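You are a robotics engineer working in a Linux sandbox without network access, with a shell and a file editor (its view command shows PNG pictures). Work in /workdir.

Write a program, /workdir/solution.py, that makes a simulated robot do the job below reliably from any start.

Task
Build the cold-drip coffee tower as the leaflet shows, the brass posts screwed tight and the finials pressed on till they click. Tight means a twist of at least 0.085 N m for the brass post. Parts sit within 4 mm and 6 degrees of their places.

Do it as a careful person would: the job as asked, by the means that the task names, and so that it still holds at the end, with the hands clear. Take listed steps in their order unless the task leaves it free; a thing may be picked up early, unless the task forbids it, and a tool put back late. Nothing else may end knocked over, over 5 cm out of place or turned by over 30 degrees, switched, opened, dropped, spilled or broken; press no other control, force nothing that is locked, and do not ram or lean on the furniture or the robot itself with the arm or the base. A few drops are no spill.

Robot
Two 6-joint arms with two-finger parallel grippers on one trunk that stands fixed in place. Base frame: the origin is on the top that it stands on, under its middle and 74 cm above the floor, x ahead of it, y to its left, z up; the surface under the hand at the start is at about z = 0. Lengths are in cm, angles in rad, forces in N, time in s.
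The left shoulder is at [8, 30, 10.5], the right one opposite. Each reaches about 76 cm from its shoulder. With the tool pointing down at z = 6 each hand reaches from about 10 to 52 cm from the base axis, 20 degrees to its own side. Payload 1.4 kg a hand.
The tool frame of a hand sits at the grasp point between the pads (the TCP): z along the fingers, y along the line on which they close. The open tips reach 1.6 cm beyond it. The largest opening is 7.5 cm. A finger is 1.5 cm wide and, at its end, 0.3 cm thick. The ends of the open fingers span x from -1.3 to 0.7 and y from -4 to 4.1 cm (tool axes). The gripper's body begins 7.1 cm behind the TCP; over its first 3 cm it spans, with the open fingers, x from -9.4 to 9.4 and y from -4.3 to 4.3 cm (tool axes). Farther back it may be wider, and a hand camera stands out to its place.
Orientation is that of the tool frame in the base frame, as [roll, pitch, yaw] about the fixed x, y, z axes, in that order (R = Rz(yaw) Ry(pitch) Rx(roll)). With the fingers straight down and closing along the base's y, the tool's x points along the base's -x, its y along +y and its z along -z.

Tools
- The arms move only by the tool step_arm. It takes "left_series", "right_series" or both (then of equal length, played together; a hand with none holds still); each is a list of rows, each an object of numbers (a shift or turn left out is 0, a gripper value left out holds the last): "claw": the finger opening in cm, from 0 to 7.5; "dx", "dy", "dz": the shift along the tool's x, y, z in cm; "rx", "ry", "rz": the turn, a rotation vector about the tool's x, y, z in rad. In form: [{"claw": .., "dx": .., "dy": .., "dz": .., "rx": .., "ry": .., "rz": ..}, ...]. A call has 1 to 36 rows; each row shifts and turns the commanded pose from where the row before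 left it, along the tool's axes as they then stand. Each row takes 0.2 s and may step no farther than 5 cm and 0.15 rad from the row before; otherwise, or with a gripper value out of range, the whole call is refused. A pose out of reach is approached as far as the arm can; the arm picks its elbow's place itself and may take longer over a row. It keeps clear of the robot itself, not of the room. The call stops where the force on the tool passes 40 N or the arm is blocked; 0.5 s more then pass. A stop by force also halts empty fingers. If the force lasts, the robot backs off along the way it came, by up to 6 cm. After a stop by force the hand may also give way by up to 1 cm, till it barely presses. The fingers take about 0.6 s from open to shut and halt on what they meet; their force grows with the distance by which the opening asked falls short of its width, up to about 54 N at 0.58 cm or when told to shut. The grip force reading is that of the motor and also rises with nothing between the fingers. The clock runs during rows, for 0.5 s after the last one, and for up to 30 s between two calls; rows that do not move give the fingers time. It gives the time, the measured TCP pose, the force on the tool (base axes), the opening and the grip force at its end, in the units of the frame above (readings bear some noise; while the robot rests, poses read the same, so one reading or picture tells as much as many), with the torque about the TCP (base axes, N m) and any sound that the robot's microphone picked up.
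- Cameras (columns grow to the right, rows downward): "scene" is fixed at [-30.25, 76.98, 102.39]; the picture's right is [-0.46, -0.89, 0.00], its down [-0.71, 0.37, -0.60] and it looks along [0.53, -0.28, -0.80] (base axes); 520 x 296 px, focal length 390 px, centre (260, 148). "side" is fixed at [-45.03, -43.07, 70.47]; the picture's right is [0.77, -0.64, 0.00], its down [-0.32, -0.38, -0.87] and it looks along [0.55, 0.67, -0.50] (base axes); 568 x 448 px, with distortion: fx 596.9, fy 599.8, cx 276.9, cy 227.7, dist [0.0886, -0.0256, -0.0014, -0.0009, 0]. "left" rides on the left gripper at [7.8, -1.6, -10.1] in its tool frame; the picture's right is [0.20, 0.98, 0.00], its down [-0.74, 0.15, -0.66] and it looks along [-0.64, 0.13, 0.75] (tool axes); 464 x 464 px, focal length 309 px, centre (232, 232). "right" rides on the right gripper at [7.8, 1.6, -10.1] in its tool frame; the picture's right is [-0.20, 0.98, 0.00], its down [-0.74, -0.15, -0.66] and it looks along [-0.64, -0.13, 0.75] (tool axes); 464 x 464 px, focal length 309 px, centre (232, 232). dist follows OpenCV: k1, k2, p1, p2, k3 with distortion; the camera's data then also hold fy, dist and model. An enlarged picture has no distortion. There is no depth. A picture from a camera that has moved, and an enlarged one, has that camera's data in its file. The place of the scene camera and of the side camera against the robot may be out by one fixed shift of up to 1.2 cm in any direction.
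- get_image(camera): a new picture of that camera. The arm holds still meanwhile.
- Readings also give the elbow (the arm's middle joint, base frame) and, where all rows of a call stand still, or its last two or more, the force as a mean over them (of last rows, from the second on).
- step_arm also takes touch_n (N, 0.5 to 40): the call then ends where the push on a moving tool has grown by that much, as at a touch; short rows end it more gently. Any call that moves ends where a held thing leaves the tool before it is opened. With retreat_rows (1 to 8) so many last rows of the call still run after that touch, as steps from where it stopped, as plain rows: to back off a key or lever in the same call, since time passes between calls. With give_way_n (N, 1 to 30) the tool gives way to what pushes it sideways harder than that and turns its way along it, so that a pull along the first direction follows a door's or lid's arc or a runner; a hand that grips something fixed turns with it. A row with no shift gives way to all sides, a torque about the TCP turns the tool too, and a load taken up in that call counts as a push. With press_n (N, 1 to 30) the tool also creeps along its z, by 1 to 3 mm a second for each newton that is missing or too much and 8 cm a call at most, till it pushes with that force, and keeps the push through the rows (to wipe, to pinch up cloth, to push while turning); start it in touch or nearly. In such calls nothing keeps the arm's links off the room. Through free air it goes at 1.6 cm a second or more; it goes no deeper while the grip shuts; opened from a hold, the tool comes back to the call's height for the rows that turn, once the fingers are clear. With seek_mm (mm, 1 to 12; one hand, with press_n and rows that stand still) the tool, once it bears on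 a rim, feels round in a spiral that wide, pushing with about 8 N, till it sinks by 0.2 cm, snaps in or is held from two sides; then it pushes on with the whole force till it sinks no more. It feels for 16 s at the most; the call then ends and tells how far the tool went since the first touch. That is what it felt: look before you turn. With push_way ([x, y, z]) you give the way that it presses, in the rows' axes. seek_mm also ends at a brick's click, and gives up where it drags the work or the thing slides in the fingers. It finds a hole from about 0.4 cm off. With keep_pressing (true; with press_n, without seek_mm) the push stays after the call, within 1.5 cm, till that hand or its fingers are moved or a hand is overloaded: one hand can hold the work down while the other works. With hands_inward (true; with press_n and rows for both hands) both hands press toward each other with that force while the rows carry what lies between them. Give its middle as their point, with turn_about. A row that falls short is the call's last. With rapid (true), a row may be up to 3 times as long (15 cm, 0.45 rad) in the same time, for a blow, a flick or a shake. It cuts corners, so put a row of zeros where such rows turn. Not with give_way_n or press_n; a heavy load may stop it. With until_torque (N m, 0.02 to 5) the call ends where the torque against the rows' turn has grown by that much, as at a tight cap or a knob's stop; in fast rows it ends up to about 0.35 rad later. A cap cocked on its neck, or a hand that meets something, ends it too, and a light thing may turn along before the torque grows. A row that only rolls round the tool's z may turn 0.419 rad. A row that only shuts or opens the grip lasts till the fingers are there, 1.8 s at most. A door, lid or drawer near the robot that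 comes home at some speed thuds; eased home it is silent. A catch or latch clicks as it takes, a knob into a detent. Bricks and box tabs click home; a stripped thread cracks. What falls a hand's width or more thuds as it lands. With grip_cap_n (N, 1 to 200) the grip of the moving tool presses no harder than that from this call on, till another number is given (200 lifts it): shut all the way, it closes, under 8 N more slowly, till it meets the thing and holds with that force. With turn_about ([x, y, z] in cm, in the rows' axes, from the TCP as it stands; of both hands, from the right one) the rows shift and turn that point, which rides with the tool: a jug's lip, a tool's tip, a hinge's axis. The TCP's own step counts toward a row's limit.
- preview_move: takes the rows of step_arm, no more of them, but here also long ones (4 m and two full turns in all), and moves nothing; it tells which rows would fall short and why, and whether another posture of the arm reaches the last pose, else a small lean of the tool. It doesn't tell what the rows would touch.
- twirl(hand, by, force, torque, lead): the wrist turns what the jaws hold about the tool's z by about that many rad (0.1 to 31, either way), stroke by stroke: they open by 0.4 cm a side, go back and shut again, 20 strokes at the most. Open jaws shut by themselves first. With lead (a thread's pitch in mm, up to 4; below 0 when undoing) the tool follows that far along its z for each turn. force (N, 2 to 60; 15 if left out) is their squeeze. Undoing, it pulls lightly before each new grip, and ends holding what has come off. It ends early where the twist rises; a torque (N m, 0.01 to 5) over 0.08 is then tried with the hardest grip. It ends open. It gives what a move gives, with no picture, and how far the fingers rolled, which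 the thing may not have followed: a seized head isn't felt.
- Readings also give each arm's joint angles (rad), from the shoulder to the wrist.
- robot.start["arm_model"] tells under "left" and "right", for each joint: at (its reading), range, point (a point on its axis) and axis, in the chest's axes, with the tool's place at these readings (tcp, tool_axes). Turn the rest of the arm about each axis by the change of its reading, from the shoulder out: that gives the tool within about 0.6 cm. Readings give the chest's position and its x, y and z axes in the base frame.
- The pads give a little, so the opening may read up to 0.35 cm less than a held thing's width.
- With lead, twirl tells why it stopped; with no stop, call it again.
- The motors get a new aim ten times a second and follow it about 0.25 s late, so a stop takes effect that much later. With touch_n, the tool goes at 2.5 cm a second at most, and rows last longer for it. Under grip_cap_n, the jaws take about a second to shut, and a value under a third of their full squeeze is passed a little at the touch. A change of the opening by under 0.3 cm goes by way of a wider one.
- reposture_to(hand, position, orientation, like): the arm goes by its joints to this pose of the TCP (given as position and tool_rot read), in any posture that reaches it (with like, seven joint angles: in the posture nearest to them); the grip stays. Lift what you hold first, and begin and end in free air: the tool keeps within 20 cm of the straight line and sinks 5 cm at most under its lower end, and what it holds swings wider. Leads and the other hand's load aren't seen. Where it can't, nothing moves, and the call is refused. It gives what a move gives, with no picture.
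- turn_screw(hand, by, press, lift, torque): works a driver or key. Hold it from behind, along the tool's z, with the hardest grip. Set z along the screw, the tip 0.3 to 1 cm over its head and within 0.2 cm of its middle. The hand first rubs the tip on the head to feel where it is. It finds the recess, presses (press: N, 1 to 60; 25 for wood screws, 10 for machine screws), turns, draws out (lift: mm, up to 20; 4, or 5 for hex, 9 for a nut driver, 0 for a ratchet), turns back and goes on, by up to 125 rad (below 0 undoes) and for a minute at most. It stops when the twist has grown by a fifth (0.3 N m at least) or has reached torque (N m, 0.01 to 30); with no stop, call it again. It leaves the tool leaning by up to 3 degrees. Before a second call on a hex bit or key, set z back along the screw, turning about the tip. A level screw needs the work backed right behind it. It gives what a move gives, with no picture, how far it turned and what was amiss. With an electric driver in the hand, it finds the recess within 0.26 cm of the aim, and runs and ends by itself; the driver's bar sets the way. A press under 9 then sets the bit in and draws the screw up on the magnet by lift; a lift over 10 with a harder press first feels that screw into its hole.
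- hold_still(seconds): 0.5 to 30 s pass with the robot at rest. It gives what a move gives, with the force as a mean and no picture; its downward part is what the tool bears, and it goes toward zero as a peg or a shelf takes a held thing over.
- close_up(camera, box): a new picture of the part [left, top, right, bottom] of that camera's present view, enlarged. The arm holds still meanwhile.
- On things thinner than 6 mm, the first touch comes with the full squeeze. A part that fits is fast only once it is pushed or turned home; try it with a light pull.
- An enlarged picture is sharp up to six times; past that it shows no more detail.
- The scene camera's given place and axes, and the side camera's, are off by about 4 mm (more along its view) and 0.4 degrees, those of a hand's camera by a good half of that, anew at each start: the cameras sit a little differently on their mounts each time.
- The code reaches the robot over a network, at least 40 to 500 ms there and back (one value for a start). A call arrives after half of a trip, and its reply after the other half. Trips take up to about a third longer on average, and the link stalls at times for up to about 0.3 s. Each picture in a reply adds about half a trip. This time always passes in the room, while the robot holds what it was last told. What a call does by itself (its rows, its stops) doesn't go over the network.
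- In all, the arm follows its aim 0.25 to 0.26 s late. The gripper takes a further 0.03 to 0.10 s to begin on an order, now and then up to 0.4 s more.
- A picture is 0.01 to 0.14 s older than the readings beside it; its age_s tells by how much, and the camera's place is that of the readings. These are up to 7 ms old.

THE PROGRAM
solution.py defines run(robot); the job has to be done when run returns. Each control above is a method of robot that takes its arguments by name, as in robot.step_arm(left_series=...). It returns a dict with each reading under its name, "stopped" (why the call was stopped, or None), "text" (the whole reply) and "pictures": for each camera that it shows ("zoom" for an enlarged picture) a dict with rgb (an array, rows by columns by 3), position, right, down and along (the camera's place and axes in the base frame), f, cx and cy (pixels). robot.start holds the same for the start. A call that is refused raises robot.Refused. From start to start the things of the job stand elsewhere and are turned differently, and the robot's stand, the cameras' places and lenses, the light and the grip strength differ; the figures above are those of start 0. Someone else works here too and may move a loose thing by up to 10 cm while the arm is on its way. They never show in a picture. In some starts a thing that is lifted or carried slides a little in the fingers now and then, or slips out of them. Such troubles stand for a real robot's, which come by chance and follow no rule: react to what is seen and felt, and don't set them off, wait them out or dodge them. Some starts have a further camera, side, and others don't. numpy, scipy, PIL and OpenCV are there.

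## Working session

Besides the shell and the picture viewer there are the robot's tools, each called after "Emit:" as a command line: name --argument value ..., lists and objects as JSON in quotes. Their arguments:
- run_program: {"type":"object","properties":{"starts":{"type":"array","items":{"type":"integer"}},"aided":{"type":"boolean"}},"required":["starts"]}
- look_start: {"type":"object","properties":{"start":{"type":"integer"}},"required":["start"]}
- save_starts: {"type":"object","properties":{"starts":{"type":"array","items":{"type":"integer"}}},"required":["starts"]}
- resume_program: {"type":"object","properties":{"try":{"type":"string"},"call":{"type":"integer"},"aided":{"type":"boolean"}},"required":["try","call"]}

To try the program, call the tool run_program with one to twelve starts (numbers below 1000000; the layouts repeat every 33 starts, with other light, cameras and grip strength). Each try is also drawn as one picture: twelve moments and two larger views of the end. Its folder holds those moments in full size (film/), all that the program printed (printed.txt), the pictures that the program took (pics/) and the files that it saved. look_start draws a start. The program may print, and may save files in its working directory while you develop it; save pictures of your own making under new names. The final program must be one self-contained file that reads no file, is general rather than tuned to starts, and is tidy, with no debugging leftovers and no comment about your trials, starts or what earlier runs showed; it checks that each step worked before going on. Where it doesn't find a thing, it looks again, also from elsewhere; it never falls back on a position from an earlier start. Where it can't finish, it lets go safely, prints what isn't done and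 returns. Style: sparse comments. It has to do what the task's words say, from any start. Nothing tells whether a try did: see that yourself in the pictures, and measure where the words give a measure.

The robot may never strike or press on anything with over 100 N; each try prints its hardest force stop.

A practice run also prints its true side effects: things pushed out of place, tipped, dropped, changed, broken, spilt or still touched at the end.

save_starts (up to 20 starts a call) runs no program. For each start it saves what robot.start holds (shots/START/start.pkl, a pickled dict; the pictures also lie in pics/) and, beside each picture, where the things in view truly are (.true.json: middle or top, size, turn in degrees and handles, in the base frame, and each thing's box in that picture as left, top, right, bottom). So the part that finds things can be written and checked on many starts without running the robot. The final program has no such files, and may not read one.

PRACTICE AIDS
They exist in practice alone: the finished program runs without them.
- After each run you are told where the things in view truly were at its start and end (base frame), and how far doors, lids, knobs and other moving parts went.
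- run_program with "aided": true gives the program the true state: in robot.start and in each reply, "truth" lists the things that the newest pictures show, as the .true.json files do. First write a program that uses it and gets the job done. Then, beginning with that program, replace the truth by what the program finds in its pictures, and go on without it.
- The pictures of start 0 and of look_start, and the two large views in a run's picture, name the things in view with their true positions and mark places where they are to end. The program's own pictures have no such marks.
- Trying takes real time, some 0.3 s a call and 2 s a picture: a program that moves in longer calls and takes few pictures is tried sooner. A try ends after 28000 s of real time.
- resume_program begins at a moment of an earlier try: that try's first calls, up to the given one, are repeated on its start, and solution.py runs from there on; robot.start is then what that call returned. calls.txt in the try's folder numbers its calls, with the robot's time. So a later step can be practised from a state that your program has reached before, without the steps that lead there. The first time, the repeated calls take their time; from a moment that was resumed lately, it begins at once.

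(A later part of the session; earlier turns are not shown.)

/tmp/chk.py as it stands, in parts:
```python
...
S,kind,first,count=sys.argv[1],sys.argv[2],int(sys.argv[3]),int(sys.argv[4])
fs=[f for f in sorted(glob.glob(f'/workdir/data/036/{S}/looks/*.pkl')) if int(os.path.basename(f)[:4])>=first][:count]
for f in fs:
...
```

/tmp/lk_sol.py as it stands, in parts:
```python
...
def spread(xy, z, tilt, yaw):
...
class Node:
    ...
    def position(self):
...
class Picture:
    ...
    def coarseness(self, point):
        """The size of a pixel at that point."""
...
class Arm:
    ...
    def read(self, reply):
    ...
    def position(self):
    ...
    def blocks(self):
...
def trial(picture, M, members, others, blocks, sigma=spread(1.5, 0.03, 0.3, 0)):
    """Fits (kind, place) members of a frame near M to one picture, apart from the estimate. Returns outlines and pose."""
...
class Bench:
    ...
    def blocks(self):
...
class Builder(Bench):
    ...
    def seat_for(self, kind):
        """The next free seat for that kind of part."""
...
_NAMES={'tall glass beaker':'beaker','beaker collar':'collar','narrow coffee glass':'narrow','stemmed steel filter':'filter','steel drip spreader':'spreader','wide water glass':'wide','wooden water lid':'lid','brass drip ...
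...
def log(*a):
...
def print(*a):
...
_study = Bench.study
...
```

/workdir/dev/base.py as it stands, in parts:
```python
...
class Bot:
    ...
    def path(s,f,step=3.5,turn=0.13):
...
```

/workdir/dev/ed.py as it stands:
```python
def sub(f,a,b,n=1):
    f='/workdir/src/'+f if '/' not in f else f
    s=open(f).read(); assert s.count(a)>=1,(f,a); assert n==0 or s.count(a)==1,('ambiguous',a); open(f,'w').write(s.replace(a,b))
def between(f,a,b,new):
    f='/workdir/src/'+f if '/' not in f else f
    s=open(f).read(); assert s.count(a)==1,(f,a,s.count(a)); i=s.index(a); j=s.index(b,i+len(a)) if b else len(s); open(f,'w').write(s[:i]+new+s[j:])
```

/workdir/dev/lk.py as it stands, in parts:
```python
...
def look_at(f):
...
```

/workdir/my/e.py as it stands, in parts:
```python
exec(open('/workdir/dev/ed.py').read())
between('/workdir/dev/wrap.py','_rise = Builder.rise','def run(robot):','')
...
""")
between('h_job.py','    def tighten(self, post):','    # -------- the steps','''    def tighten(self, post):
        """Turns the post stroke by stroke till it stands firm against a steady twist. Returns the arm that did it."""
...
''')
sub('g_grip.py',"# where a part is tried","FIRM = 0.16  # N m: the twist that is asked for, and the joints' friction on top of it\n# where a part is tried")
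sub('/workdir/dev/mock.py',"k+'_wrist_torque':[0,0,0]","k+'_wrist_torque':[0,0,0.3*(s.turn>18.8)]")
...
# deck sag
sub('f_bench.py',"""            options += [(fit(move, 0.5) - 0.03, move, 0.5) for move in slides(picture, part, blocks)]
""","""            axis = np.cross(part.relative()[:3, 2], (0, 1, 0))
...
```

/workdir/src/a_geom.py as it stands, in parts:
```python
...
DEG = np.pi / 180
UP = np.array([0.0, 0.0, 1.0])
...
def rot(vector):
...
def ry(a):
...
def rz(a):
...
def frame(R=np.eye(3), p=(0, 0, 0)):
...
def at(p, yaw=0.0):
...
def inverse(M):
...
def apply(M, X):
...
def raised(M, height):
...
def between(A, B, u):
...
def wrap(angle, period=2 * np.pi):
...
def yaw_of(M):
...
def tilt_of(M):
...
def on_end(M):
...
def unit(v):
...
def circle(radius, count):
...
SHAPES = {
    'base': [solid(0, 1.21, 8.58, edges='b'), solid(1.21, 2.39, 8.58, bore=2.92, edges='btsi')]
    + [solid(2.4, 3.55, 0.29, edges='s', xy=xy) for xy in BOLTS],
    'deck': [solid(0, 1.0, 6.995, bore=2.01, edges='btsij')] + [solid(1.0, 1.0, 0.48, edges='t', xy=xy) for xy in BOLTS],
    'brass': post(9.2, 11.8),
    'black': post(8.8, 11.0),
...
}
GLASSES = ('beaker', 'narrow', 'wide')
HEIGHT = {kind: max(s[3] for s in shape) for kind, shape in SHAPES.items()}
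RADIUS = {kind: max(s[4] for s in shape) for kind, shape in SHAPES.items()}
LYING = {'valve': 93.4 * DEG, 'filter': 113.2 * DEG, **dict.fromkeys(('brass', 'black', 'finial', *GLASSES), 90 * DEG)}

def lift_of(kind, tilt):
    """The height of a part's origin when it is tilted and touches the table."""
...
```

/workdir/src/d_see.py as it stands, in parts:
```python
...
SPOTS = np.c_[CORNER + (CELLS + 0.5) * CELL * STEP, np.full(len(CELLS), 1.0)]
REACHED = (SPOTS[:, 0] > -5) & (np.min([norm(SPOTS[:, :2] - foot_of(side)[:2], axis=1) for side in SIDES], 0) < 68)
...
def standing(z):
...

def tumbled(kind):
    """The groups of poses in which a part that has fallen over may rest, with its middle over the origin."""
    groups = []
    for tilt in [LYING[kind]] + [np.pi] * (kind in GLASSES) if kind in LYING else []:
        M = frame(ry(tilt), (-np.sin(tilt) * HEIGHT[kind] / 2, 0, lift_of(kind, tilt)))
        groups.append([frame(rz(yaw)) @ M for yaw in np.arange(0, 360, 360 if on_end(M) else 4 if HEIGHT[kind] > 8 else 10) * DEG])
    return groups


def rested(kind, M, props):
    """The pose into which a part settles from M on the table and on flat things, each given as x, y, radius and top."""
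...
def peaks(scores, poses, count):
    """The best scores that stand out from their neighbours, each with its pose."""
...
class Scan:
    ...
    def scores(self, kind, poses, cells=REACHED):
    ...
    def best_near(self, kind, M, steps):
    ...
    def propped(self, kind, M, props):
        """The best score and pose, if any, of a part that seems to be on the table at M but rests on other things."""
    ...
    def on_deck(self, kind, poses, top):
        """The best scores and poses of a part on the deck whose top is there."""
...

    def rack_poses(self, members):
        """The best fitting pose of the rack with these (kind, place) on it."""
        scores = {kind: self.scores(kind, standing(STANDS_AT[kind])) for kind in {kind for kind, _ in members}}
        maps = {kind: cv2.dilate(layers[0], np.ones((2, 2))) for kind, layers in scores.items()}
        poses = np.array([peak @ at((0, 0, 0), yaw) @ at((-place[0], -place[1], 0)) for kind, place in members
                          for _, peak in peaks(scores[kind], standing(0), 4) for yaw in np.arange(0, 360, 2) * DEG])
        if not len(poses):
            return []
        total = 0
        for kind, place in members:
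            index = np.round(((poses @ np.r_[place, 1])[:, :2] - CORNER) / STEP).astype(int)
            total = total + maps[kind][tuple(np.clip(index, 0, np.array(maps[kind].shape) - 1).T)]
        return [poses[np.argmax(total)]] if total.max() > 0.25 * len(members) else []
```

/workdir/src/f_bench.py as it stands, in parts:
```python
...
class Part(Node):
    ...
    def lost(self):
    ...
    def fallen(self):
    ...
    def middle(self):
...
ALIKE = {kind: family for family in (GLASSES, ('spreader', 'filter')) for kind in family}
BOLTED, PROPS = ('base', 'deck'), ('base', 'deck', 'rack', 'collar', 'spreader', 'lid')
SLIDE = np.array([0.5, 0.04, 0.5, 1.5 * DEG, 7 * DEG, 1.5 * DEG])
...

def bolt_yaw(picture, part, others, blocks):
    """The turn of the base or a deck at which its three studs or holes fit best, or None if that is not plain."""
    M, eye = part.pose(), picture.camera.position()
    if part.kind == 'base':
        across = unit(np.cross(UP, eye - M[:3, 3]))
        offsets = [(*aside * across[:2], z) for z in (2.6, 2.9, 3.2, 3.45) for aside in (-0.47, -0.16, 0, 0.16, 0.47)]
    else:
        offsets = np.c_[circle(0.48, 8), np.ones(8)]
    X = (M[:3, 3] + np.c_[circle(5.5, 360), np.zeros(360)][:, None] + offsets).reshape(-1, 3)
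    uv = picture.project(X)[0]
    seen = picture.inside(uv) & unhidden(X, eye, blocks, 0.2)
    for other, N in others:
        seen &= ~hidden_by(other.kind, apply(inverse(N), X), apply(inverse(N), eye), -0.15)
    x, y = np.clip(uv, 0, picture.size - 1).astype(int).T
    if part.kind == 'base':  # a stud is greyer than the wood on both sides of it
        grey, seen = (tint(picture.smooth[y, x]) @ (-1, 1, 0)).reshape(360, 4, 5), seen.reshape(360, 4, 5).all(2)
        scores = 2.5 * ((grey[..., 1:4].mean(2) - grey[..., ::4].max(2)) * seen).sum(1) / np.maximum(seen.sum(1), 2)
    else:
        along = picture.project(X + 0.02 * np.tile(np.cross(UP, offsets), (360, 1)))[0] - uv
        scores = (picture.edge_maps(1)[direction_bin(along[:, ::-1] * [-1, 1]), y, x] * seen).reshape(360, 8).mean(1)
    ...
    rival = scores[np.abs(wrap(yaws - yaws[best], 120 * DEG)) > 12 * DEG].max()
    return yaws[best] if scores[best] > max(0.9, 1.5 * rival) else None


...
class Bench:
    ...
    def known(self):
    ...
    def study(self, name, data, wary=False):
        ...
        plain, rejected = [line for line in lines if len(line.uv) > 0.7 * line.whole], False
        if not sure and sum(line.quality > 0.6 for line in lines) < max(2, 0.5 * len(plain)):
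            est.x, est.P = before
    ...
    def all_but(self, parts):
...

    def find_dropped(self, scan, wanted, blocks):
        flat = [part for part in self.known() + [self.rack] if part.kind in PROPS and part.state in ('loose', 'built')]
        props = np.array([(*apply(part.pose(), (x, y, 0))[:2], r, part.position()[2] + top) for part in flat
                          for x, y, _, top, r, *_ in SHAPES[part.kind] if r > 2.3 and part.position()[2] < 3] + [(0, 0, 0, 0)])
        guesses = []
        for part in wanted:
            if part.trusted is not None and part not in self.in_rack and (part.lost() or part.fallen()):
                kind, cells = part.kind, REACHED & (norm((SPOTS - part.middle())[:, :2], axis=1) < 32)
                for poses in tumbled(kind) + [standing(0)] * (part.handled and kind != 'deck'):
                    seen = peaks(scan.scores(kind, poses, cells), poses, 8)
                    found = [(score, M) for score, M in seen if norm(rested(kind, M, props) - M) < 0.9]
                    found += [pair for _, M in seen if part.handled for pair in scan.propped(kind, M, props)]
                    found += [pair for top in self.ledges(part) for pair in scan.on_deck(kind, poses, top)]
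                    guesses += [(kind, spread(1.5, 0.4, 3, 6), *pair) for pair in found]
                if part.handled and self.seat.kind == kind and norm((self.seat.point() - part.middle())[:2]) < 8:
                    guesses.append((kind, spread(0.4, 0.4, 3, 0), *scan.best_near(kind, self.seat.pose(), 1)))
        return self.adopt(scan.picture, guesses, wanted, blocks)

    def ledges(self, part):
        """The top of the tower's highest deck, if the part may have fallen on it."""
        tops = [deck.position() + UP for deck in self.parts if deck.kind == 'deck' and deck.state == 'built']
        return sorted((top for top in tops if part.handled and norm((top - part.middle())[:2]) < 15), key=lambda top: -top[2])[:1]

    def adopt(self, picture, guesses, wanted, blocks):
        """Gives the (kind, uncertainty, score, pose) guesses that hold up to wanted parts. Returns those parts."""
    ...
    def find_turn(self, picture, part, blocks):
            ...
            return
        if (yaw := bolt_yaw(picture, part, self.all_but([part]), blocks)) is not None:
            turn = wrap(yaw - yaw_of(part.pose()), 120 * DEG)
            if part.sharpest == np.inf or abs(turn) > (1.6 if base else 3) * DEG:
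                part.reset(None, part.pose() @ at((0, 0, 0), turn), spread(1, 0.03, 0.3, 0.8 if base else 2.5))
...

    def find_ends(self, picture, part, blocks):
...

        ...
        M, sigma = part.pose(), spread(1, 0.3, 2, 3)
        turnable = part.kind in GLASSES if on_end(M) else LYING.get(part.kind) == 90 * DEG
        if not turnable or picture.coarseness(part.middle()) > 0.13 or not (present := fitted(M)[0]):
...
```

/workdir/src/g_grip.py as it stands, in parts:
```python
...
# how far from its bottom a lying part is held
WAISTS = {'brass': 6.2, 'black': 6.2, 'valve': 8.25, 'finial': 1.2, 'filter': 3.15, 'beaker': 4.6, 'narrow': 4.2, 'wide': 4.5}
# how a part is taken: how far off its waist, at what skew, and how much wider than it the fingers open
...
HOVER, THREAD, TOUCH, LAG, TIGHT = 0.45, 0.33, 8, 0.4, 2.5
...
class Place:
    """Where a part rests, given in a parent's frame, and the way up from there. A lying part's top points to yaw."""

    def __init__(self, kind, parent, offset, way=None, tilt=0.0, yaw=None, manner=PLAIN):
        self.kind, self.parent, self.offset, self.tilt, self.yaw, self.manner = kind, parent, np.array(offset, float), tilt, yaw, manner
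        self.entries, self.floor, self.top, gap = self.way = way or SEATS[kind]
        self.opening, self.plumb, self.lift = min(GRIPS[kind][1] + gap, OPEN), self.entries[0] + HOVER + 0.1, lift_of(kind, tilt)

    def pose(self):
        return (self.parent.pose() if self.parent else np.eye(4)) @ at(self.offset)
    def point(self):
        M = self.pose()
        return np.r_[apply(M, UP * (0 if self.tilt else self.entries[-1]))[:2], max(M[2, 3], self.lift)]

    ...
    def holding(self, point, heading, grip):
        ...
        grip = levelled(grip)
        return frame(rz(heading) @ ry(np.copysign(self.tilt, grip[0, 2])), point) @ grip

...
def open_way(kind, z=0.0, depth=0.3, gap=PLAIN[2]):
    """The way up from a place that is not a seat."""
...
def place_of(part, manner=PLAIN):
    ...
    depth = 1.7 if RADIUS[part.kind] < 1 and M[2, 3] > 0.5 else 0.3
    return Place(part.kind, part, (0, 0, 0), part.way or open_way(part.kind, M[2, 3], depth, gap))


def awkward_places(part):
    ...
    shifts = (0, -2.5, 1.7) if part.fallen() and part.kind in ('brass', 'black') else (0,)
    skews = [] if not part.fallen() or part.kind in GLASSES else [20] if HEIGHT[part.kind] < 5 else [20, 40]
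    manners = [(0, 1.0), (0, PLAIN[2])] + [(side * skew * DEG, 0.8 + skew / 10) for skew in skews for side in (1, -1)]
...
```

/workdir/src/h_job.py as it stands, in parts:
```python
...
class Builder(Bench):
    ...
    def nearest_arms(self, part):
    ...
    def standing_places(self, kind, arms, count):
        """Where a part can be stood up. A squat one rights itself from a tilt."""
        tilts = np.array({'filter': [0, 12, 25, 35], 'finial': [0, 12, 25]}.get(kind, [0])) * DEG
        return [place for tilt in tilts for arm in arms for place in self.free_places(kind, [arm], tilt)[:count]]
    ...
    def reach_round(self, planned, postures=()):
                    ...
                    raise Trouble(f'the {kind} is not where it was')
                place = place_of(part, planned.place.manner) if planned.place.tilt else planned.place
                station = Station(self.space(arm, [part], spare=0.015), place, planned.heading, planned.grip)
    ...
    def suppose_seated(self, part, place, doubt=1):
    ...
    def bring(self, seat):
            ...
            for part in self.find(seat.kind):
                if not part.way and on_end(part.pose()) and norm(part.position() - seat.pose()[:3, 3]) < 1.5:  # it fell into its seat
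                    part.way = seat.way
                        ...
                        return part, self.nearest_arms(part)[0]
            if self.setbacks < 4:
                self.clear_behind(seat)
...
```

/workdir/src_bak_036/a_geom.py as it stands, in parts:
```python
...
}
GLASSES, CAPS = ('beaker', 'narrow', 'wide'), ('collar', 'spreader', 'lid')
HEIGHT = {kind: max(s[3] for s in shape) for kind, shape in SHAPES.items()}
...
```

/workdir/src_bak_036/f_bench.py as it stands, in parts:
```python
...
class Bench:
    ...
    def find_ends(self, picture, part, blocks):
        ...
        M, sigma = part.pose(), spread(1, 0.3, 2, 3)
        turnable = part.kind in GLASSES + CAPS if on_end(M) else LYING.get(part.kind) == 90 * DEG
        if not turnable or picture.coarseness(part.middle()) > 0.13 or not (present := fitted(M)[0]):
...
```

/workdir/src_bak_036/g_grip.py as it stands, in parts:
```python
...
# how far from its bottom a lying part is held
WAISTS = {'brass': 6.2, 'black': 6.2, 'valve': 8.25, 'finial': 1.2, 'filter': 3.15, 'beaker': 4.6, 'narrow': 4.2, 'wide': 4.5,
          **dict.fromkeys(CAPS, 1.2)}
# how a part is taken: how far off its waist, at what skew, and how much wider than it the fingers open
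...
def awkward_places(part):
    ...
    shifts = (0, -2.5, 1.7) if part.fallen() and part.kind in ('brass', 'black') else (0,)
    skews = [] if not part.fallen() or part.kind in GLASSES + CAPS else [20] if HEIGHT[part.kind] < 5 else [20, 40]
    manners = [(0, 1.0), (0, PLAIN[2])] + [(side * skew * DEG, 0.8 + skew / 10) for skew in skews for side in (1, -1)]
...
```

View /tmp/m.png

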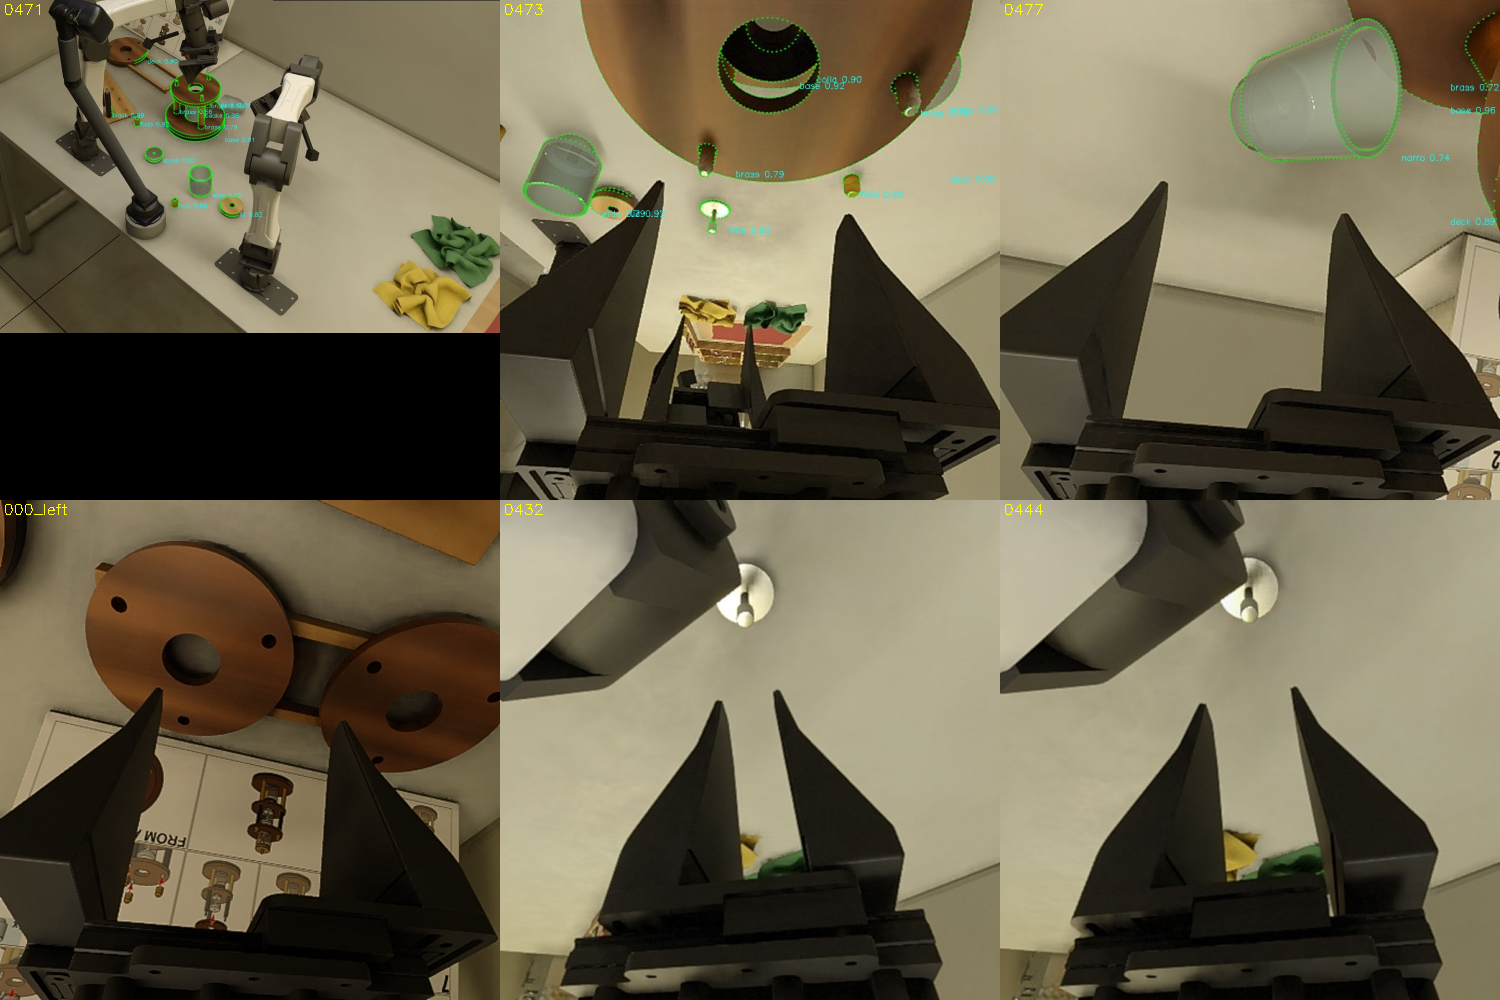

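```bash
cd /workdir && rm -rf src_bak_037 && cp -r src src_bak_037 && cat > /tmp/e9.py <<'EOF'
exec(open('/workdir/dev/ed.py').read())
# caps
sub('a_geom.py',"GLASSES = ('beaker', 'narrow', 'wide')","GLASSES, CAPS = ('beaker', 'narrow', 'wide'), ('collar', 'spreader', 'lid')")
sub('a_geom.py',"('brass', 'black', 'finial', *GLASSES), 90 * DEG)}","('brass', 'black', 'finial', *GLASSES, *CAPS), 90 * DEG)}")
sub('g_grip.py',"'wide': 4.5}","'wide': 4.5,\n          **dict.fromkeys(CAPS, 0.65)}")
sub('g_grip.py',"part.kind in GLASSES else","part.kind in GLASSES + CAPS else")
sub('f_bench.py',"part.kind in GLASSES if on_end(M)","part.kind in GLASSES + CAPS if on_end(M)")
sub('d_see.py',"[np.pi] * (kind in GLASSES)","[np.pi] * (kind in GLASSES + CAPS)")
sub('h_job.py',"np.array({'filter': [0, 12, 25, 35], 'finial': [0, 12, 25]}.get(kind, [0])) * DEG","np.array([0, 12, 25, 35] if kind in ('filter', *CAPS) else [0, 12, 25] if kind == 'finial' else [0]) * DEG")
sub('f_bench.py',"('base', 'deck', 'rack', 'collar', 'spreader', 'lid')","('base', 'deck', 'rack', *CAPS)")
sub('f_bench.py',"if part.kind in PROPS and part.state in ('loose', 'built')]","if part.kind in PROPS and part.state != 'missing' and tilt_of(part.pose()) < 0.1]")
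# a single part in view
sub('f_bench.py',"< max(2, 0.5 * len(plain))","< max(1 if self.seat else 2, 0.5 * len(plain))")
# slanted grips
sub('g_grip.py',"""self.entries[0] + HOVER + 0.1, lift_of(kind, tilt)
""","""self.entries[0] + HOVER + 0.1, lift_of(kind, tilt)
        self.slant = np.zeros(3)  # the turn from upright of a part that leans on something
""")
sub('g_grip.py',"UP * (0 if self.tilt else self.entries[-1]))","UP * (0 if self.tilt or self.slant.any() else self.entries[-1]))")
sub('g_grip.py',"return frame(rz(heading) @ ry(np.copysign","return frame(rot(self.slant) @ rz(heading) @ ry(np.copysign")
sub('g_grip.py',"""    return Place(part.kind, part, (0, 0, 0), part.way or open_way(part.kind, M[2, 3], depth, gap))
""","""    place = Place(part.kind, part, (0, 0, 0), part.way or open_way(part.kind, M[2, 3], depth, gap), manner=manner)
    if tilt_of(M) > 6 * DEG and part.state == 'loose':
        place.slant = tilt_of(M) * unit(np.cross(UP, M[:3, 2]))
    return place
""")
sub('h_job.py',"place = place_of(part, planned.place.manner) if planned.place.tilt else planned.place","place = place_of(part, planned.place.manner)")
between('h_job.py',"                if not part.way and on_end(part.pose())","            if self.setbacks < 4","""                gap = norm(part.position() - seat.pose()[:3, 3])
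                if gap < 3.5 and not part.way and not part.fallen():  # it fell into its seat
                    part.way = seat.way
                    if gap < 0.6 and part.kind != 'finial':
                        part.state = 'built'
                        self.suppose_seated(part, seat)
                        return part, self.nearest_arms(part)[0]
""")
# the turn of a tilted deck
sub('f_bench.py','''"""The turn of the base or a deck at which its three studs or holes fit best, or None if that is not plain."""''','''"""The further turn of the base or a deck at which its three studs or holes fit best, or None if that is not plain."""''')
sub('f_bench.py',"across = unit(np.cross(UP, eye - M[:3, 3]))","across = unit(np.cross(UP, apply(inverse(M), eye)))")
sub('f_bench.py',"X = (M[:3, 3] + np.c_[circle(5.5, 360), np.zeros(360)][:, None] + offsets).reshape(-1, 3)","X = apply(M, np.c_[circle(5.5, 360), np.zeros(360)][:, None] + offsets).reshape(-1, 3)")
sub('f_bench.py',"np.tile(np.cross(UP, offsets), (360, 1))","np.tile(np.cross(UP, offsets) @ M[:3, :3].T, (360, 1))")
sub('f_bench.py',"return yaws[best] if scores[best]","return wrap(yaws[best], 120 * DEG) if scores[best]")
sub('f_bench.py',"""        if (yaw := bolt_yaw(picture, part, self.all_but([part]), blocks)) is not None:
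            turn = wrap(yaw - yaw_of(part.pose()), 120 * DEG)
""","""        if (turn := bolt_turn(picture, part, self.all_but([part]), blocks)) is not None:
""")
sub('f_bench.py',"def bolt_yaw(","def bolt_turn(")
between('f_bench.py',"    def find_dropped(","    def ledges(",'''    def find_dropped(self, scan, wanted, blocks):
        flat = [part for part in self.known() + [self.rack] if part.kind in PROPS and part.state != 'missing' and tilt_of(part.pose()) < 0.1]
        props = np.array([(*apply(part.pose(), (x, y, 0))[:2], r, part.position()[2] + top) for part in flat
                          for x, y, _, top, r, *_ in SHAPES[part.kind] if r > 2.3 and part.position()[2] < 3] + [(0, 0, 0, 0)])
        guesses = []
        for part in wanted:
            if part.trusted is None or part in self.in_rack or not (part.lost() or part.fallen()):
                continue
            kind, cells, found = part.kind, REACHED & (norm((SPOTS - part.middle())[:, :2], axis=1) < 32), []
            for poses in tumbled(kind) + [standing(0)] * (part.handled and kind != 'deck'):
                seen = peaks(scan.scores(kind, poses, cells), poses, 8)
                found += [(score, M) for score, M in seen if norm(rested(kind, M, props) - M) < 0.9]
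                found += [pair for _, M in seen if part.handled for pair in scan.propped(kind, M, props)]
                found += [pair for top in self.ledges(part) for pair in scan.on_deck(kind, poses, top)]
            if part.handled and kind == 'deck':
                found += peaks(scan.scores(kind, poses := slanted(10 * DEG, (0, 0, 1.5)), cells), poses, 3)
            if part.handled and self.seat.kind == kind and norm((self.seat.point() - part.middle())[:2]) < 10:
                found += scan.at_seat(kind, self.seat.pose(), self.seat.entries[-1])
            guesses += [(kind, spread(1.5, 0.4, 3, 6), *pair) for pair in found]
        return self.adopt(scan.picture, guesses, wanted, blocks)

''')
sub('d_see.py','''def tumbled(kind):''','''def slanted(tilt, origin, count=12):
    return [at((0, 0, 0), yaw) @ frame(ry(tilt), origin) for yaw in np.arange(count) * 2 * np.pi / count]


def tumbled(kind):''')
sub('d_see.py','''    def rack_poses(''','''    def at_seat(self, kind, seat, entry):
        """Scores and poses of a part that fell into its seat or onto the way in. The valve would lean in its glass."""
        leaning = [self.best_near(kind, seat @ M, 1) for M in slanted(43 * DEG, (-2.4, 0, 1.9), 36) if kind == 'valve']
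        return [self.best_near(kind, seat, 1), self.best_near(kind, raised(seat, entry), 8)] + sorted(leaning, key=lambda pair: -pair[0])[:3]

    def rack_poses(''')
EOF
python /tmp/e9.py; sed -i 's#data/036/{S}#data/{os.environ.get("R","037")}/{S}#; s#glob.glob(f.\(/workdir/data/.*looks/\*.pkl\).)#glob.glob(f"""\1""")#' /tmp/chk.py; grep -n glob /tmp/chk.py; grep -n "bolt_yaw" -r src dev/*.py | cut -c1-100;  export OMP_NUM_THREADS=1; (python /tmp/chk.py 314 deck 466 6 > /tmp/o1 2>&1 &  python /tmp/chk.py 316 deck 536 8 > /tmp/o2 2>&1; python /tmp/chk.py 317 deck 671 12 > /tmp/o3 2>&1; wait); cut -c1-200 /tmp/o1 /tmp/o2 /tmp/o3
```

```text
4:fs=[f for f in sorted(glob.glob(f"""/workdir/data/{os.environ.get("R","037")}/{S}/looks/*.pkl""")) if int(os.path.basename(f)[:4])>=first][:count]
Traceback (most recent call last):
  File "/tmp/chk.py", line 12, in <module>
    t0=time.process_time();out=_study(b,name,data)
                               ~~~~~~^^^^^^^^^^^^^
  File "/tmp/lk_sol.py", line 1453, in study
    self.discover(name, picture, wanted, blocks)
    ~~~~~~~~~~~~~^^^^^^^^^^^^^^^^^^^^^^^^^^^^^^^
  File "/tmp/lk_sol.py", line 1533, in discover
    found += finder(scan, [part for part in wanted if part not in found], blocks)
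             ~~~~~~^^^^^^^^^^^^^^^^^^^^^^^^^^^^^^^^^^^^^^^^^^^^^^^^^^^^^^^^^^^^^^
  File "/tmp/lk_sol.py", line 1588, in find_dropped
    if part.handled and self.seat.kind == kind and norm((self.seat.point() - part.middle())[:2]) < 10:
                                                         ~~~~~~~~~~~~~~~^^
  File "/tmp/lk_sol.py", line 1841, in point
    return np.r_[apply(M, UP * (0 if self.tilt or self.slant.any() else self.entries[-1]))[:2], max(M[2, 3], self.lift)]
                                                  ^^^^^^^^^^
AttributeError: 'Place' object has no attribute 'slant'
Traceback (most recent call last):
  File "/tmp/chk.py", line 12, in <module>
    t0=time.process_time();out=_study(b,name,data)
                               ~~~~~~^^^^^^^^^^^^^
  File "/tmp/lk_sol.py", line 1453, in study
    self.discover(name, picture, wanted, blocks)
    ~~~~~~~~~~~~~^^^^^^^^^^^^^^^^^^^^^^^^^^^^^^^
  File "/tmp/lk_sol.py", line 1533, in discover
    found += finder(scan, [part for part in wanted if part not in found], blocks)
             ~~~~~~^^^^^^^^^^^^^^^^^^^^^^^^^^^^^^^^^^^^^^^^^^^^^^^^^^^^^^^^^^^^^^
  File "/tmp/lk_sol.py", line 1588, in find_dropped
    if part.handled and self.seat.kind == kind and norm((self.seat.point() - part.middle())[:2]) < 10:
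                                                         ~~~~~~~~~~~~~~~^^
  File "/tmp/lk_sol.py", line 1841, in point
    return np.r_[apply(M, UP * (0 if self.tilt or self.slant.any() else self.entries[-1]))[:2], max(M[2, 3], self.lift)]
                                                  ^^^^^^^^^^
AttributeError: 'Place' object has no attribute 'slant'
Traceback (most recent call last):
  File "/tmp/chk.py", line 12, in <module>
    t0=time.process_time();out=_study(b,name,data)
                               ~~~~~~^^^^^^^^^^^^^
  File "/tmp/lk_sol.py", line 1453, in study
    self.discover(name, picture, wanted, blocks)
    ~~~~~~~~~~~~~^^^^^^^^^^^^^^^^^^^^^^^^^^^^^^^
  File "/tmp/lk_sol.py", line 1533, in discover
    found += finder(scan, [part for part in wanted if part not in found], blocks)
             ~~~~~~^^^^^^^^^^^^^^^^^^^^^^^^^^^^^^^^^^^^^^^^^^^^^^^^^^^^^^^^^^^^^^
  File "/tmp/lk_sol.py", line 1588, in find_dropped
    if part.handled and self.seat.kind == kind and norm((self.seat.point() - part.middle())[:2]) < 10:
                                                         ~~~~~~~~~~~~~~~^^
  File "/tmp/lk_sol.py", line 1841, in point
    return np.r_[apply(M, UP * (0 if self.tilt or self.slant.any() else self.entries[-1]))[:2], max(M[2, 3], self.lift)]
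                                                  ^^^^^^^^^^
AttributeError: 'Place' object has no attribute 'slant'
```

```bash
cd /workdir && cat > /tmp/e10.py <<'EOF'
exec(open('/workdir/dev/ed.py').read())
sub('g_grip.py',"""        self.slant = np.zeros(3)  # the turn from upright of a part that leans on something
""","")
sub('g_grip.py','''A lying part's top points to yaw."""
''','''A lying part's top points to yaw."""

    slant = np.zeros(3)  # the turn from upright of a part that leans on something
''')
EOF
python /tmp/e10.py; export OMP_NUM_THREADS=1; (python /tmp/chk.py 314 deck 466 6 > /tmp/o1 2>&1 &  python /tmp/chk.py 316 deck 536 8 > /tmp/o2 2>&1; python /tmp/chk.py 317 deck 671 14 > /tmp/o3 2>&1; wait); cat /tmp/o1 /tmp/o2 /tmp/o3 | sed 's/array//g; s/true \[(\[3[0-9.]*, [-0-9.]*, 12.1\], 0)/true [/' | cut -c1-170 | tail -40
```

```text
0466 left [('missing', 0)] -> [('deck', 'missing', ([46.9, 40.5,  0.5]), 0, False)] true [, ([46.4, 40.2, 2.3], 10)] cpu0.7
0468 left [('missing', 0)] -> [('deck', 'loose', ([46.1, 40.2,  2.3]), 10, True)] true [, ([46.4, 40.2, 2.3], 10)] cpu1.1
0470 left [('missing', 0)] -> [('deck', 'loose', ([46.2, 40.2,  2.3]), 10, True)] true [, ([46.4, 40.2, 2.3], 10)] cpu1.4
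0472 left [('missing', 0)] -> [('deck', 'loose', ([46.1, 40.2,  2.3]), 10, True)] true [, ([46.4, 40.2, 2.3], 10)] cpu2.6
0473 side [('missing', 0)] -> [('deck', 'missing', ([46.9, 40.5,  0.5]), 0, False)] true [, ([46.4, 40.2, 2.3], 10)] cpu2.1
0475 left [('missing', 0)] -> [('deck', 'loose', ([46.2, 40.1,  2.3]), 10, True)] true [, ([46.4, 40.2, 2.3], 10)] cpu1.6
0536 right [('missing', 0)] -> [('deck', 'missing', ([ 30.9, -13.5,   0.5]), 0, False)] true [, ([18.3, -13.6, 1.9], 168)] cpu1.4
0538 right [('missing', 0)] -> [('deck', 'missing', ([ 30.9, -13.5,   0.5]), 0, False)] true [, ([18.3, -13.6, 1.9], 168)] cpu1.2
0540 left [('missing', 0)] -> [('deck', 'missing', ([ 30.9, -13.5,   0.5]), 0, False)] true [, ([18.3, -13.6, 1.9], 168)] cpu1.2
0542 right [('missing', 0)] -> [('deck', 'missing', ([ 30.9, -13.5,   0.5]), 0, False)] true [, ([18.3, -13.6, 1.9], 168)] cpu1.9
0544 left [('missing', 0)] -> [('deck', 'missing', ([ 30.9, -13.5,   0.5]), 0, False)] true [, ([18.3, -13.6, 1.9], 168)] cpu1.7
0546 left [('missing', 0)] -> [('deck', 'missing', ([ 30.9, -13.5,   0.5]), 0, False)] true [, ([18.3, -13.6, 1.9], 168)] cpu1.0
0547 side [('missing', 0)] -> [('deck', 'missing', ([ 30.9, -13.5,   0.5]), 0, False)] true [, ([18.3, -13.6, 1.9], 168)] cpu2.1
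0549 right [('missing', 0)] -> [('deck', 'missing', ([ 30.9, -13.5,   0.5]), 0, False)] true [, ([18.3, -13.6, 1.9], 168)] cpu0.4
0671 left [('missing', 0)] -> [('deck', 'missing', ([38.6, 18.6,  0.5]), 0, False)] true [, ([49.7, 15.9, 1.9], 12)] cpu0.9
0673 left [('missing', 0)] -> [('deck', 'missing', ([38.6, 18.6,  0.5]), 0, False)] true [, ([49.7, 15.9, 1.9], 12)] cpu1.1
0675 left [('missing', 0)] -> [('deck', 'missing', ([38.6, 18.6,  0.5]), 0, False)] true [, ([49.7, 15.9, 1.9], 12)] cpu0.9
0677 left [('missing', 0)] -> [('deck', 'missing', ([38.6, 18.6,  0.5]), 0, False)] true [, ([49.7, 15.9, 1.9], 12)] cpu0.8
0679 side [('missing', 0)] -> [('deck', 'loose', ([49.8, 15.7,  2.2]), 12, True)] true [, ([49.7, 15.9, 1.9], 12)] cpu1.1
0681 left [('missing', 0)] -> [('deck', 'missing', ([38.6, 18.6,  0.5]), 0, False)] true [, ([49.7, 15.9, 1.9], 12)] cpu0.7
0683 left [('missing', 0)] -> [('deck', 'missing', ([38.6, 18.6,  0.5]), 0, False)] true [, ([49.7, 15.9, 1.9], 12)] cpu0.8
0685 left [('missing', 0)] -> [('deck', 'missing', ([38.6, 18.6,  0.5]), 0, False)] true [, ([49.7, 15.9, 1.9], 12)] cpu0.5
0687 right [('missing', 0)] -> [('deck', 'missing', ([38.6, 18.6,  0.5]), 0, False)] true [, ([49.7, 15.9, 1.9], 12)] cpu0.1
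0689 left [('missing', 0)] -> [('deck', 'missing', ([38.6, 18.6,  0.5]), 0, False)] true [, ([49.7, 15.9, 1.9], 12)] cpu1.0
0691 left [('missing', 0)] -> [('deck', 'missing', ([38.6, 18.6,  0.5]), 0, False)] true [, ([49.7, 15.9, 1.9], 12)] cpu1.0
0693 left [('missing', 0)] -> [('deck', 'missing', ([38.6, 18.6,  0.5]), 0, False)] true [, ([49.7, 15.9, 1.9], 12)] cpu0.2
0695 right [('missing', 0)] -> [('deck', 'missing', ([38.6, 18.6,  0.5]), 0, False)] true [, ([49.7, 15.9, 1.9], 12)] cpu0.1
0697 left [('missing', 0)] -> [('deck', 'missing', ([38.6, 18.6,  0.5]), 0, False)] true [, ([49.7, 15.9, 1.9], 12)] cpu0.8
```

```bash
cd /workdir && export OMP_NUM_THREADS=1; for s in 313 327; do grep -A1 "INJECT valve" data/037/$s/log.txt | tail -1 | cut -c1-12; done; (python /tmp/chk.py 316 deck 550 24 > /tmp/o1 2>&1 &  python /tmp/chk.py 313 spreader 528 8 > /tmp/o2 2>&1;  wait); cat /tmp/o1 | grep -v "> \[('deck', 'missing" | sed 's/array//g; s/true \[(\[3[0-9.]*, [-0-9.]*, 12.1\], 0)/true [/' | cut -c1-170; sed 's/array//g' /tmp/o2 | cut -c1-170
```

```text
   1159 t204
   703 t1346
0551 left [('missing', 0)] -> [('deck', 'loose', ([ 18.2, -13.7,   1.9]), 12, True)] true [, ([18.3, -13.6, 1.9], 168)] cpu1.7
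0559 left [('missing', 0)] -> [('deck', 'loose', ([ 18.2, -13.6,   1.9]), 12, True)] true [, ([18.3, -13.6, 1.9], 168)] cpu1.4
0561 left [('missing', 0)] -> [('deck', 'loose', ([ 18.2, -13.7,   1.9]), 12, True)] true [, ([18.3, -13.6, 1.9], 168)] cpu1.6
0577 left [('missing', 0)] -> [('deck', 'loose', ([ 18.3, -13.7,   1.9]), 12, True)] true [, ([18.3, -13.6, 1.9], 168)] cpu1.6
0588 side [('missing', 0)] -> [('deck', 'loose', ([ 32.4, -16.9,   2.6]), 12, True)] true [, ([18.3, -13.6, 1.9], 168)] cpu1.4
0590 right [('missing', 0)] -> [('deck', 'loose', ([ 18.2, -13.7,   1.9]), 12, True)] true [, ([18.3, -13.6, 1.9], 168)] cpu2.4
0594 left [('missing', 0)] -> [('deck', 'loose', ([ 18.2, -13.7,   1.9]), 12, True)] true [, ([18.3, -13.6, 1.9], 168)] cpu1.4
0530 right [('missing', 0)] -> [('spreader', 'loose', ([ 47.8, -13.9,   0.7]), 0, True)] true [([48.2, -14.1, 0.9], 180)] cpu0.6
0532 right [('loose', 0)] -> [('spreader', 'loose', ([ 48.2, -14.1,   0.4]), 1, True)] true [([48.2, -14.1, 0.9], 180)] cpu0.2
0534 right [('loose', 1)] -> [('spreader', 'loose', ([ 48.2, -14.1,   0.3]), 1, True)] true [([48.2, -14.1, 0.9], 180)] cpu0.1
0536 right [('loose', 1)] -> [('spreader', 'loose', ([ 48.2, -14.1,   0.3]), 1, True)] true [([48.2, -14.1, 0.9], 180)] cpu0.2
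0541 right [('held', 0)] -> [('spreader', 'held', ([36.5,  7. , 20.8]), 3, True)] true [([36.5, 7.2, 21.0], 178)] cpu0.5
0544 right [('held', 0)] -> [('spreader', 'held', ([36.6,  6.9, 18.8]), 1, False)] true [([36.7, 7.0, 19.2], 174)] cpu0.6
0545 right [('held', 1)] -> [('spreader', 'held', ([36.6,  6.9, 18.8]), 0, True)] true [([36.7, 7.0, 19.2], 174)] cpu0.5
0547 right [('held', 0)] -> [('spreader', 'held', ([36.4,  6.7, 18.7]), 1, False)] true [([36.5, 6.9, 19.1], 174)] cpu0.6
```

```bash
cd /workdir && cat > /tmp/caps.py <<'EOF'
import sys
exec(open('/workdir/dev/lk.py').read())
for R,S,kind,first,count in [('037',313,'spreader',528,4),('037',313,'spreader',612,4),('037',315,'spreader',480,5),('037',319,'spreader',0,0),('036',302,'collar',0,0),('036',302,'lid',0,0),('036',303,'lid',0,0),('036',312,'lid',0,0),('037',315,'spreader',0,0)]:
    if not first:
        L=open(f'/workdir/data/{R}/{S}/log.txt').read().split('INJECT '+kind)[1].split('\n')[1]; first=int(L.split()[0]);count=4
    for f in [f for f in sorted(glob.glob(f'/workdir/data/{R}/{S}/looks/*.pkl')) if int(os.path.basename(f)[:4])>=first][:count]:
        b,name,data=look_at(f)
        if b.seat is None: b.seat=b.seat_for(kind)
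        out=_study(b,name,data)
        p=[p for p in b.parts if p.kind==kind][0]
        tr=[t for t in b.robot.truth or [] if _NAMES.get(t['name'])==kind]
        if p.state!='loose' or not tr: continue
        pic=Picture(b.cameras[name],data);blocks=b.blocks();res=[]
        m=p.middle()*[1,1,0]
        for sig in (spread(1,0.3,2,3),spread(1,0.05,0.5,0)):
          for N in (at(m),at(m)@frame(ry(np.pi),UP*1.68)):
            lines,N=trial(pic,N,[(kind,(0,0,0))],b.all_but([p]),blocks,sig)
            res.append('%.2f/z%.2f'%(sum(l.quality for l in lines),apply(N,UP*.84)[2]))
        print(S,kind,os.path.basename(f)[:4],'c%.2f'%pic.coarseness(p.middle()),'true',tr[0]['tilt'],tr[0]['centre'][2],'est %.0f'%(tilt_of(p.pose())/DEG),*res)
EOF
export OMP_NUM_THREADS=1; python /tmp/caps.py;  python my/m.py /tmp/m.png 3 500 data/037/313/views/{0532,0534,0536}.jpg
```

```text
313 spreader 0530 c0.14 true 180 0.9 est 0 0.61/z0.55 0.77/z0.99 0.53/z0.82 0.77/z0.85
313 spreader 0532 c0.09 true 180 0.9 est 1 0.44/z0.51 0.86/z0.94 0.48/z0.82 0.86/z0.85
313 spreader 0534 c0.07 true 180 0.9 est 1 0.35/z0.74 0.78/z0.89 0.35/z0.82 0.78/z0.84
313 spreader 0536 c0.05 true 180 0.9 est 1 0.34/z0.90 0.69/z0.87 0.35/z0.87 0.69/z0.86
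313 spreader 0617 c0.09 true 180 0.9 est 0 0.58/z0.52 0.85/z0.86 0.77/z0.80 0.85/z0.84
313 spreader 0619 c0.08 true 180 0.9 est 179 0.56/z0.91 0.76/z0.87 0.56/z0.85 0.76/z0.84
313 spreader 0621 c0.07 true 180 0.9 est 1 0.46/z0.66 0.81/z0.86 0.46/z0.81 0.80/z0.84
315 spreader 0484 c0.10 true 1 0.9 est 0 0.76/z0.88 0.47/z1.54 0.75/z0.84 0.54/z0.87
315 spreader 0486 c0.07 true 1 0.9 est 1 0.79/z0.80 0.58/z1.37 0.75/z0.82 0.52/z0.89
315 spreader 0488 c0.07 true 1 0.9 est 1 0.76/z0.76 0.42/z1.59 0.75/z0.81 0.47/z0.94
315 spreader 0490 c0.05 true 1 0.9 est 1 0.73/z0.84 0.39/z1.34 0.73/z0.84 0.28/z1.00
319 spreader 0419 c0.10 true 0 0.9 est 0 0.83/z0.79 0.53/z1.13 0.83/z0.83 0.49/z0.90
319 spreader 0421 c0.09 true 0 0.9 est 0 0.83/z0.79 0.51/z1.71 0.84/z0.83 0.60/z0.88
319 spreader 0423 c0.06 true 0 0.9 est 0 0.90/z0.68 0.50/z1.86 0.88/z0.80 0.29/z0.84
319 spreader 0425 c0.05 true 0 0.9 est 0 0.77/z0.87 0.41/z0.96 0.77/z0.86 0.30/z0.95
302 collar 0270 c0.11 true 180 0.9 est 90 0.00/z0.84 0.00/z0.84 0.00/z0.84 0.00/z0.84
302 collar 0274 c0.11 true 180 0.9 est 90 0.00/z0.84 0.00/z0.84 0.00/z0.84 0.00/z0.84
302 collar 0276 c0.10 true 180 0.9 est 90 0.00/z0.84 0.00/z0.84 0.00/z0.84 0.00/z0.84
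302 lid 0647 c0.09 true 0 0.9 est 0 0.84/z0.79 0.51/z1.43 0.85/z0.83 0.61/z0.91
302 lid 0649 c0.09 true 0 0.9 est 0 0.75/z0.82 0.45/z2.42 0.74/z0.83 0.50/z0.90
302 lid 0652 c0.06 true 0 0.9 est 0 0.89/z0.73 0.63/z1.93 0.87/z0.80 0.33/z0.84
302 lid 0654 c0.05 true 0 0.9 est 0 0.66/z0.77 0.33/z0.96 0.66/z0.78 0.33/z0.93
303 lid 0668 c0.11 true 0 0.9 est 0 0.89/z0.80 0.53/z0.93 0.89/z0.83 0.41/z0.78
303 lid 0670 c0.09 true 0 0.9 est 0 0.83/z0.82 0.45/z1.20 0.83/z0.83 0.35/z0.79
303 lid 0673 c0.06 true 0 0.9 est 0 0.91/z0.77 0.51/z1.72 0.90/z0.81 0.31/z0.82
303 lid 0675 c0.05 true 0 0.9 est 0 0.74/z0.84 0.39/z0.88 0.74/z0.84 0.39/z0.90
312 lid 0620 c0.13 true 0 0.9 est 0 0.67/z0.58 0.45/z1.07 0.67/z0.82 0.49/z0.84
312 lid 0622 c0.12 true 0 0.9 est 0 0.70/z0.59 0.45/z1.11 0.69/z0.82 0.50/z0.85
312 lid 0624 c0.06 true 0 0.9 est 0 0.56/z0.58 0.63/z1.91 0.77/z0.79 0.37/z0.84
312 lid 0626 c0.05 true 0 0.9 est 0 0.64/z0.76 0.41/z0.75 0.65/z0.77 0.31/z0.80
315 spreader 0402 c0.27 true 180 0.9 est 0 0.65/z0.96 0.57/z0.92 0.62/z0.85 0.54/z0.85
```

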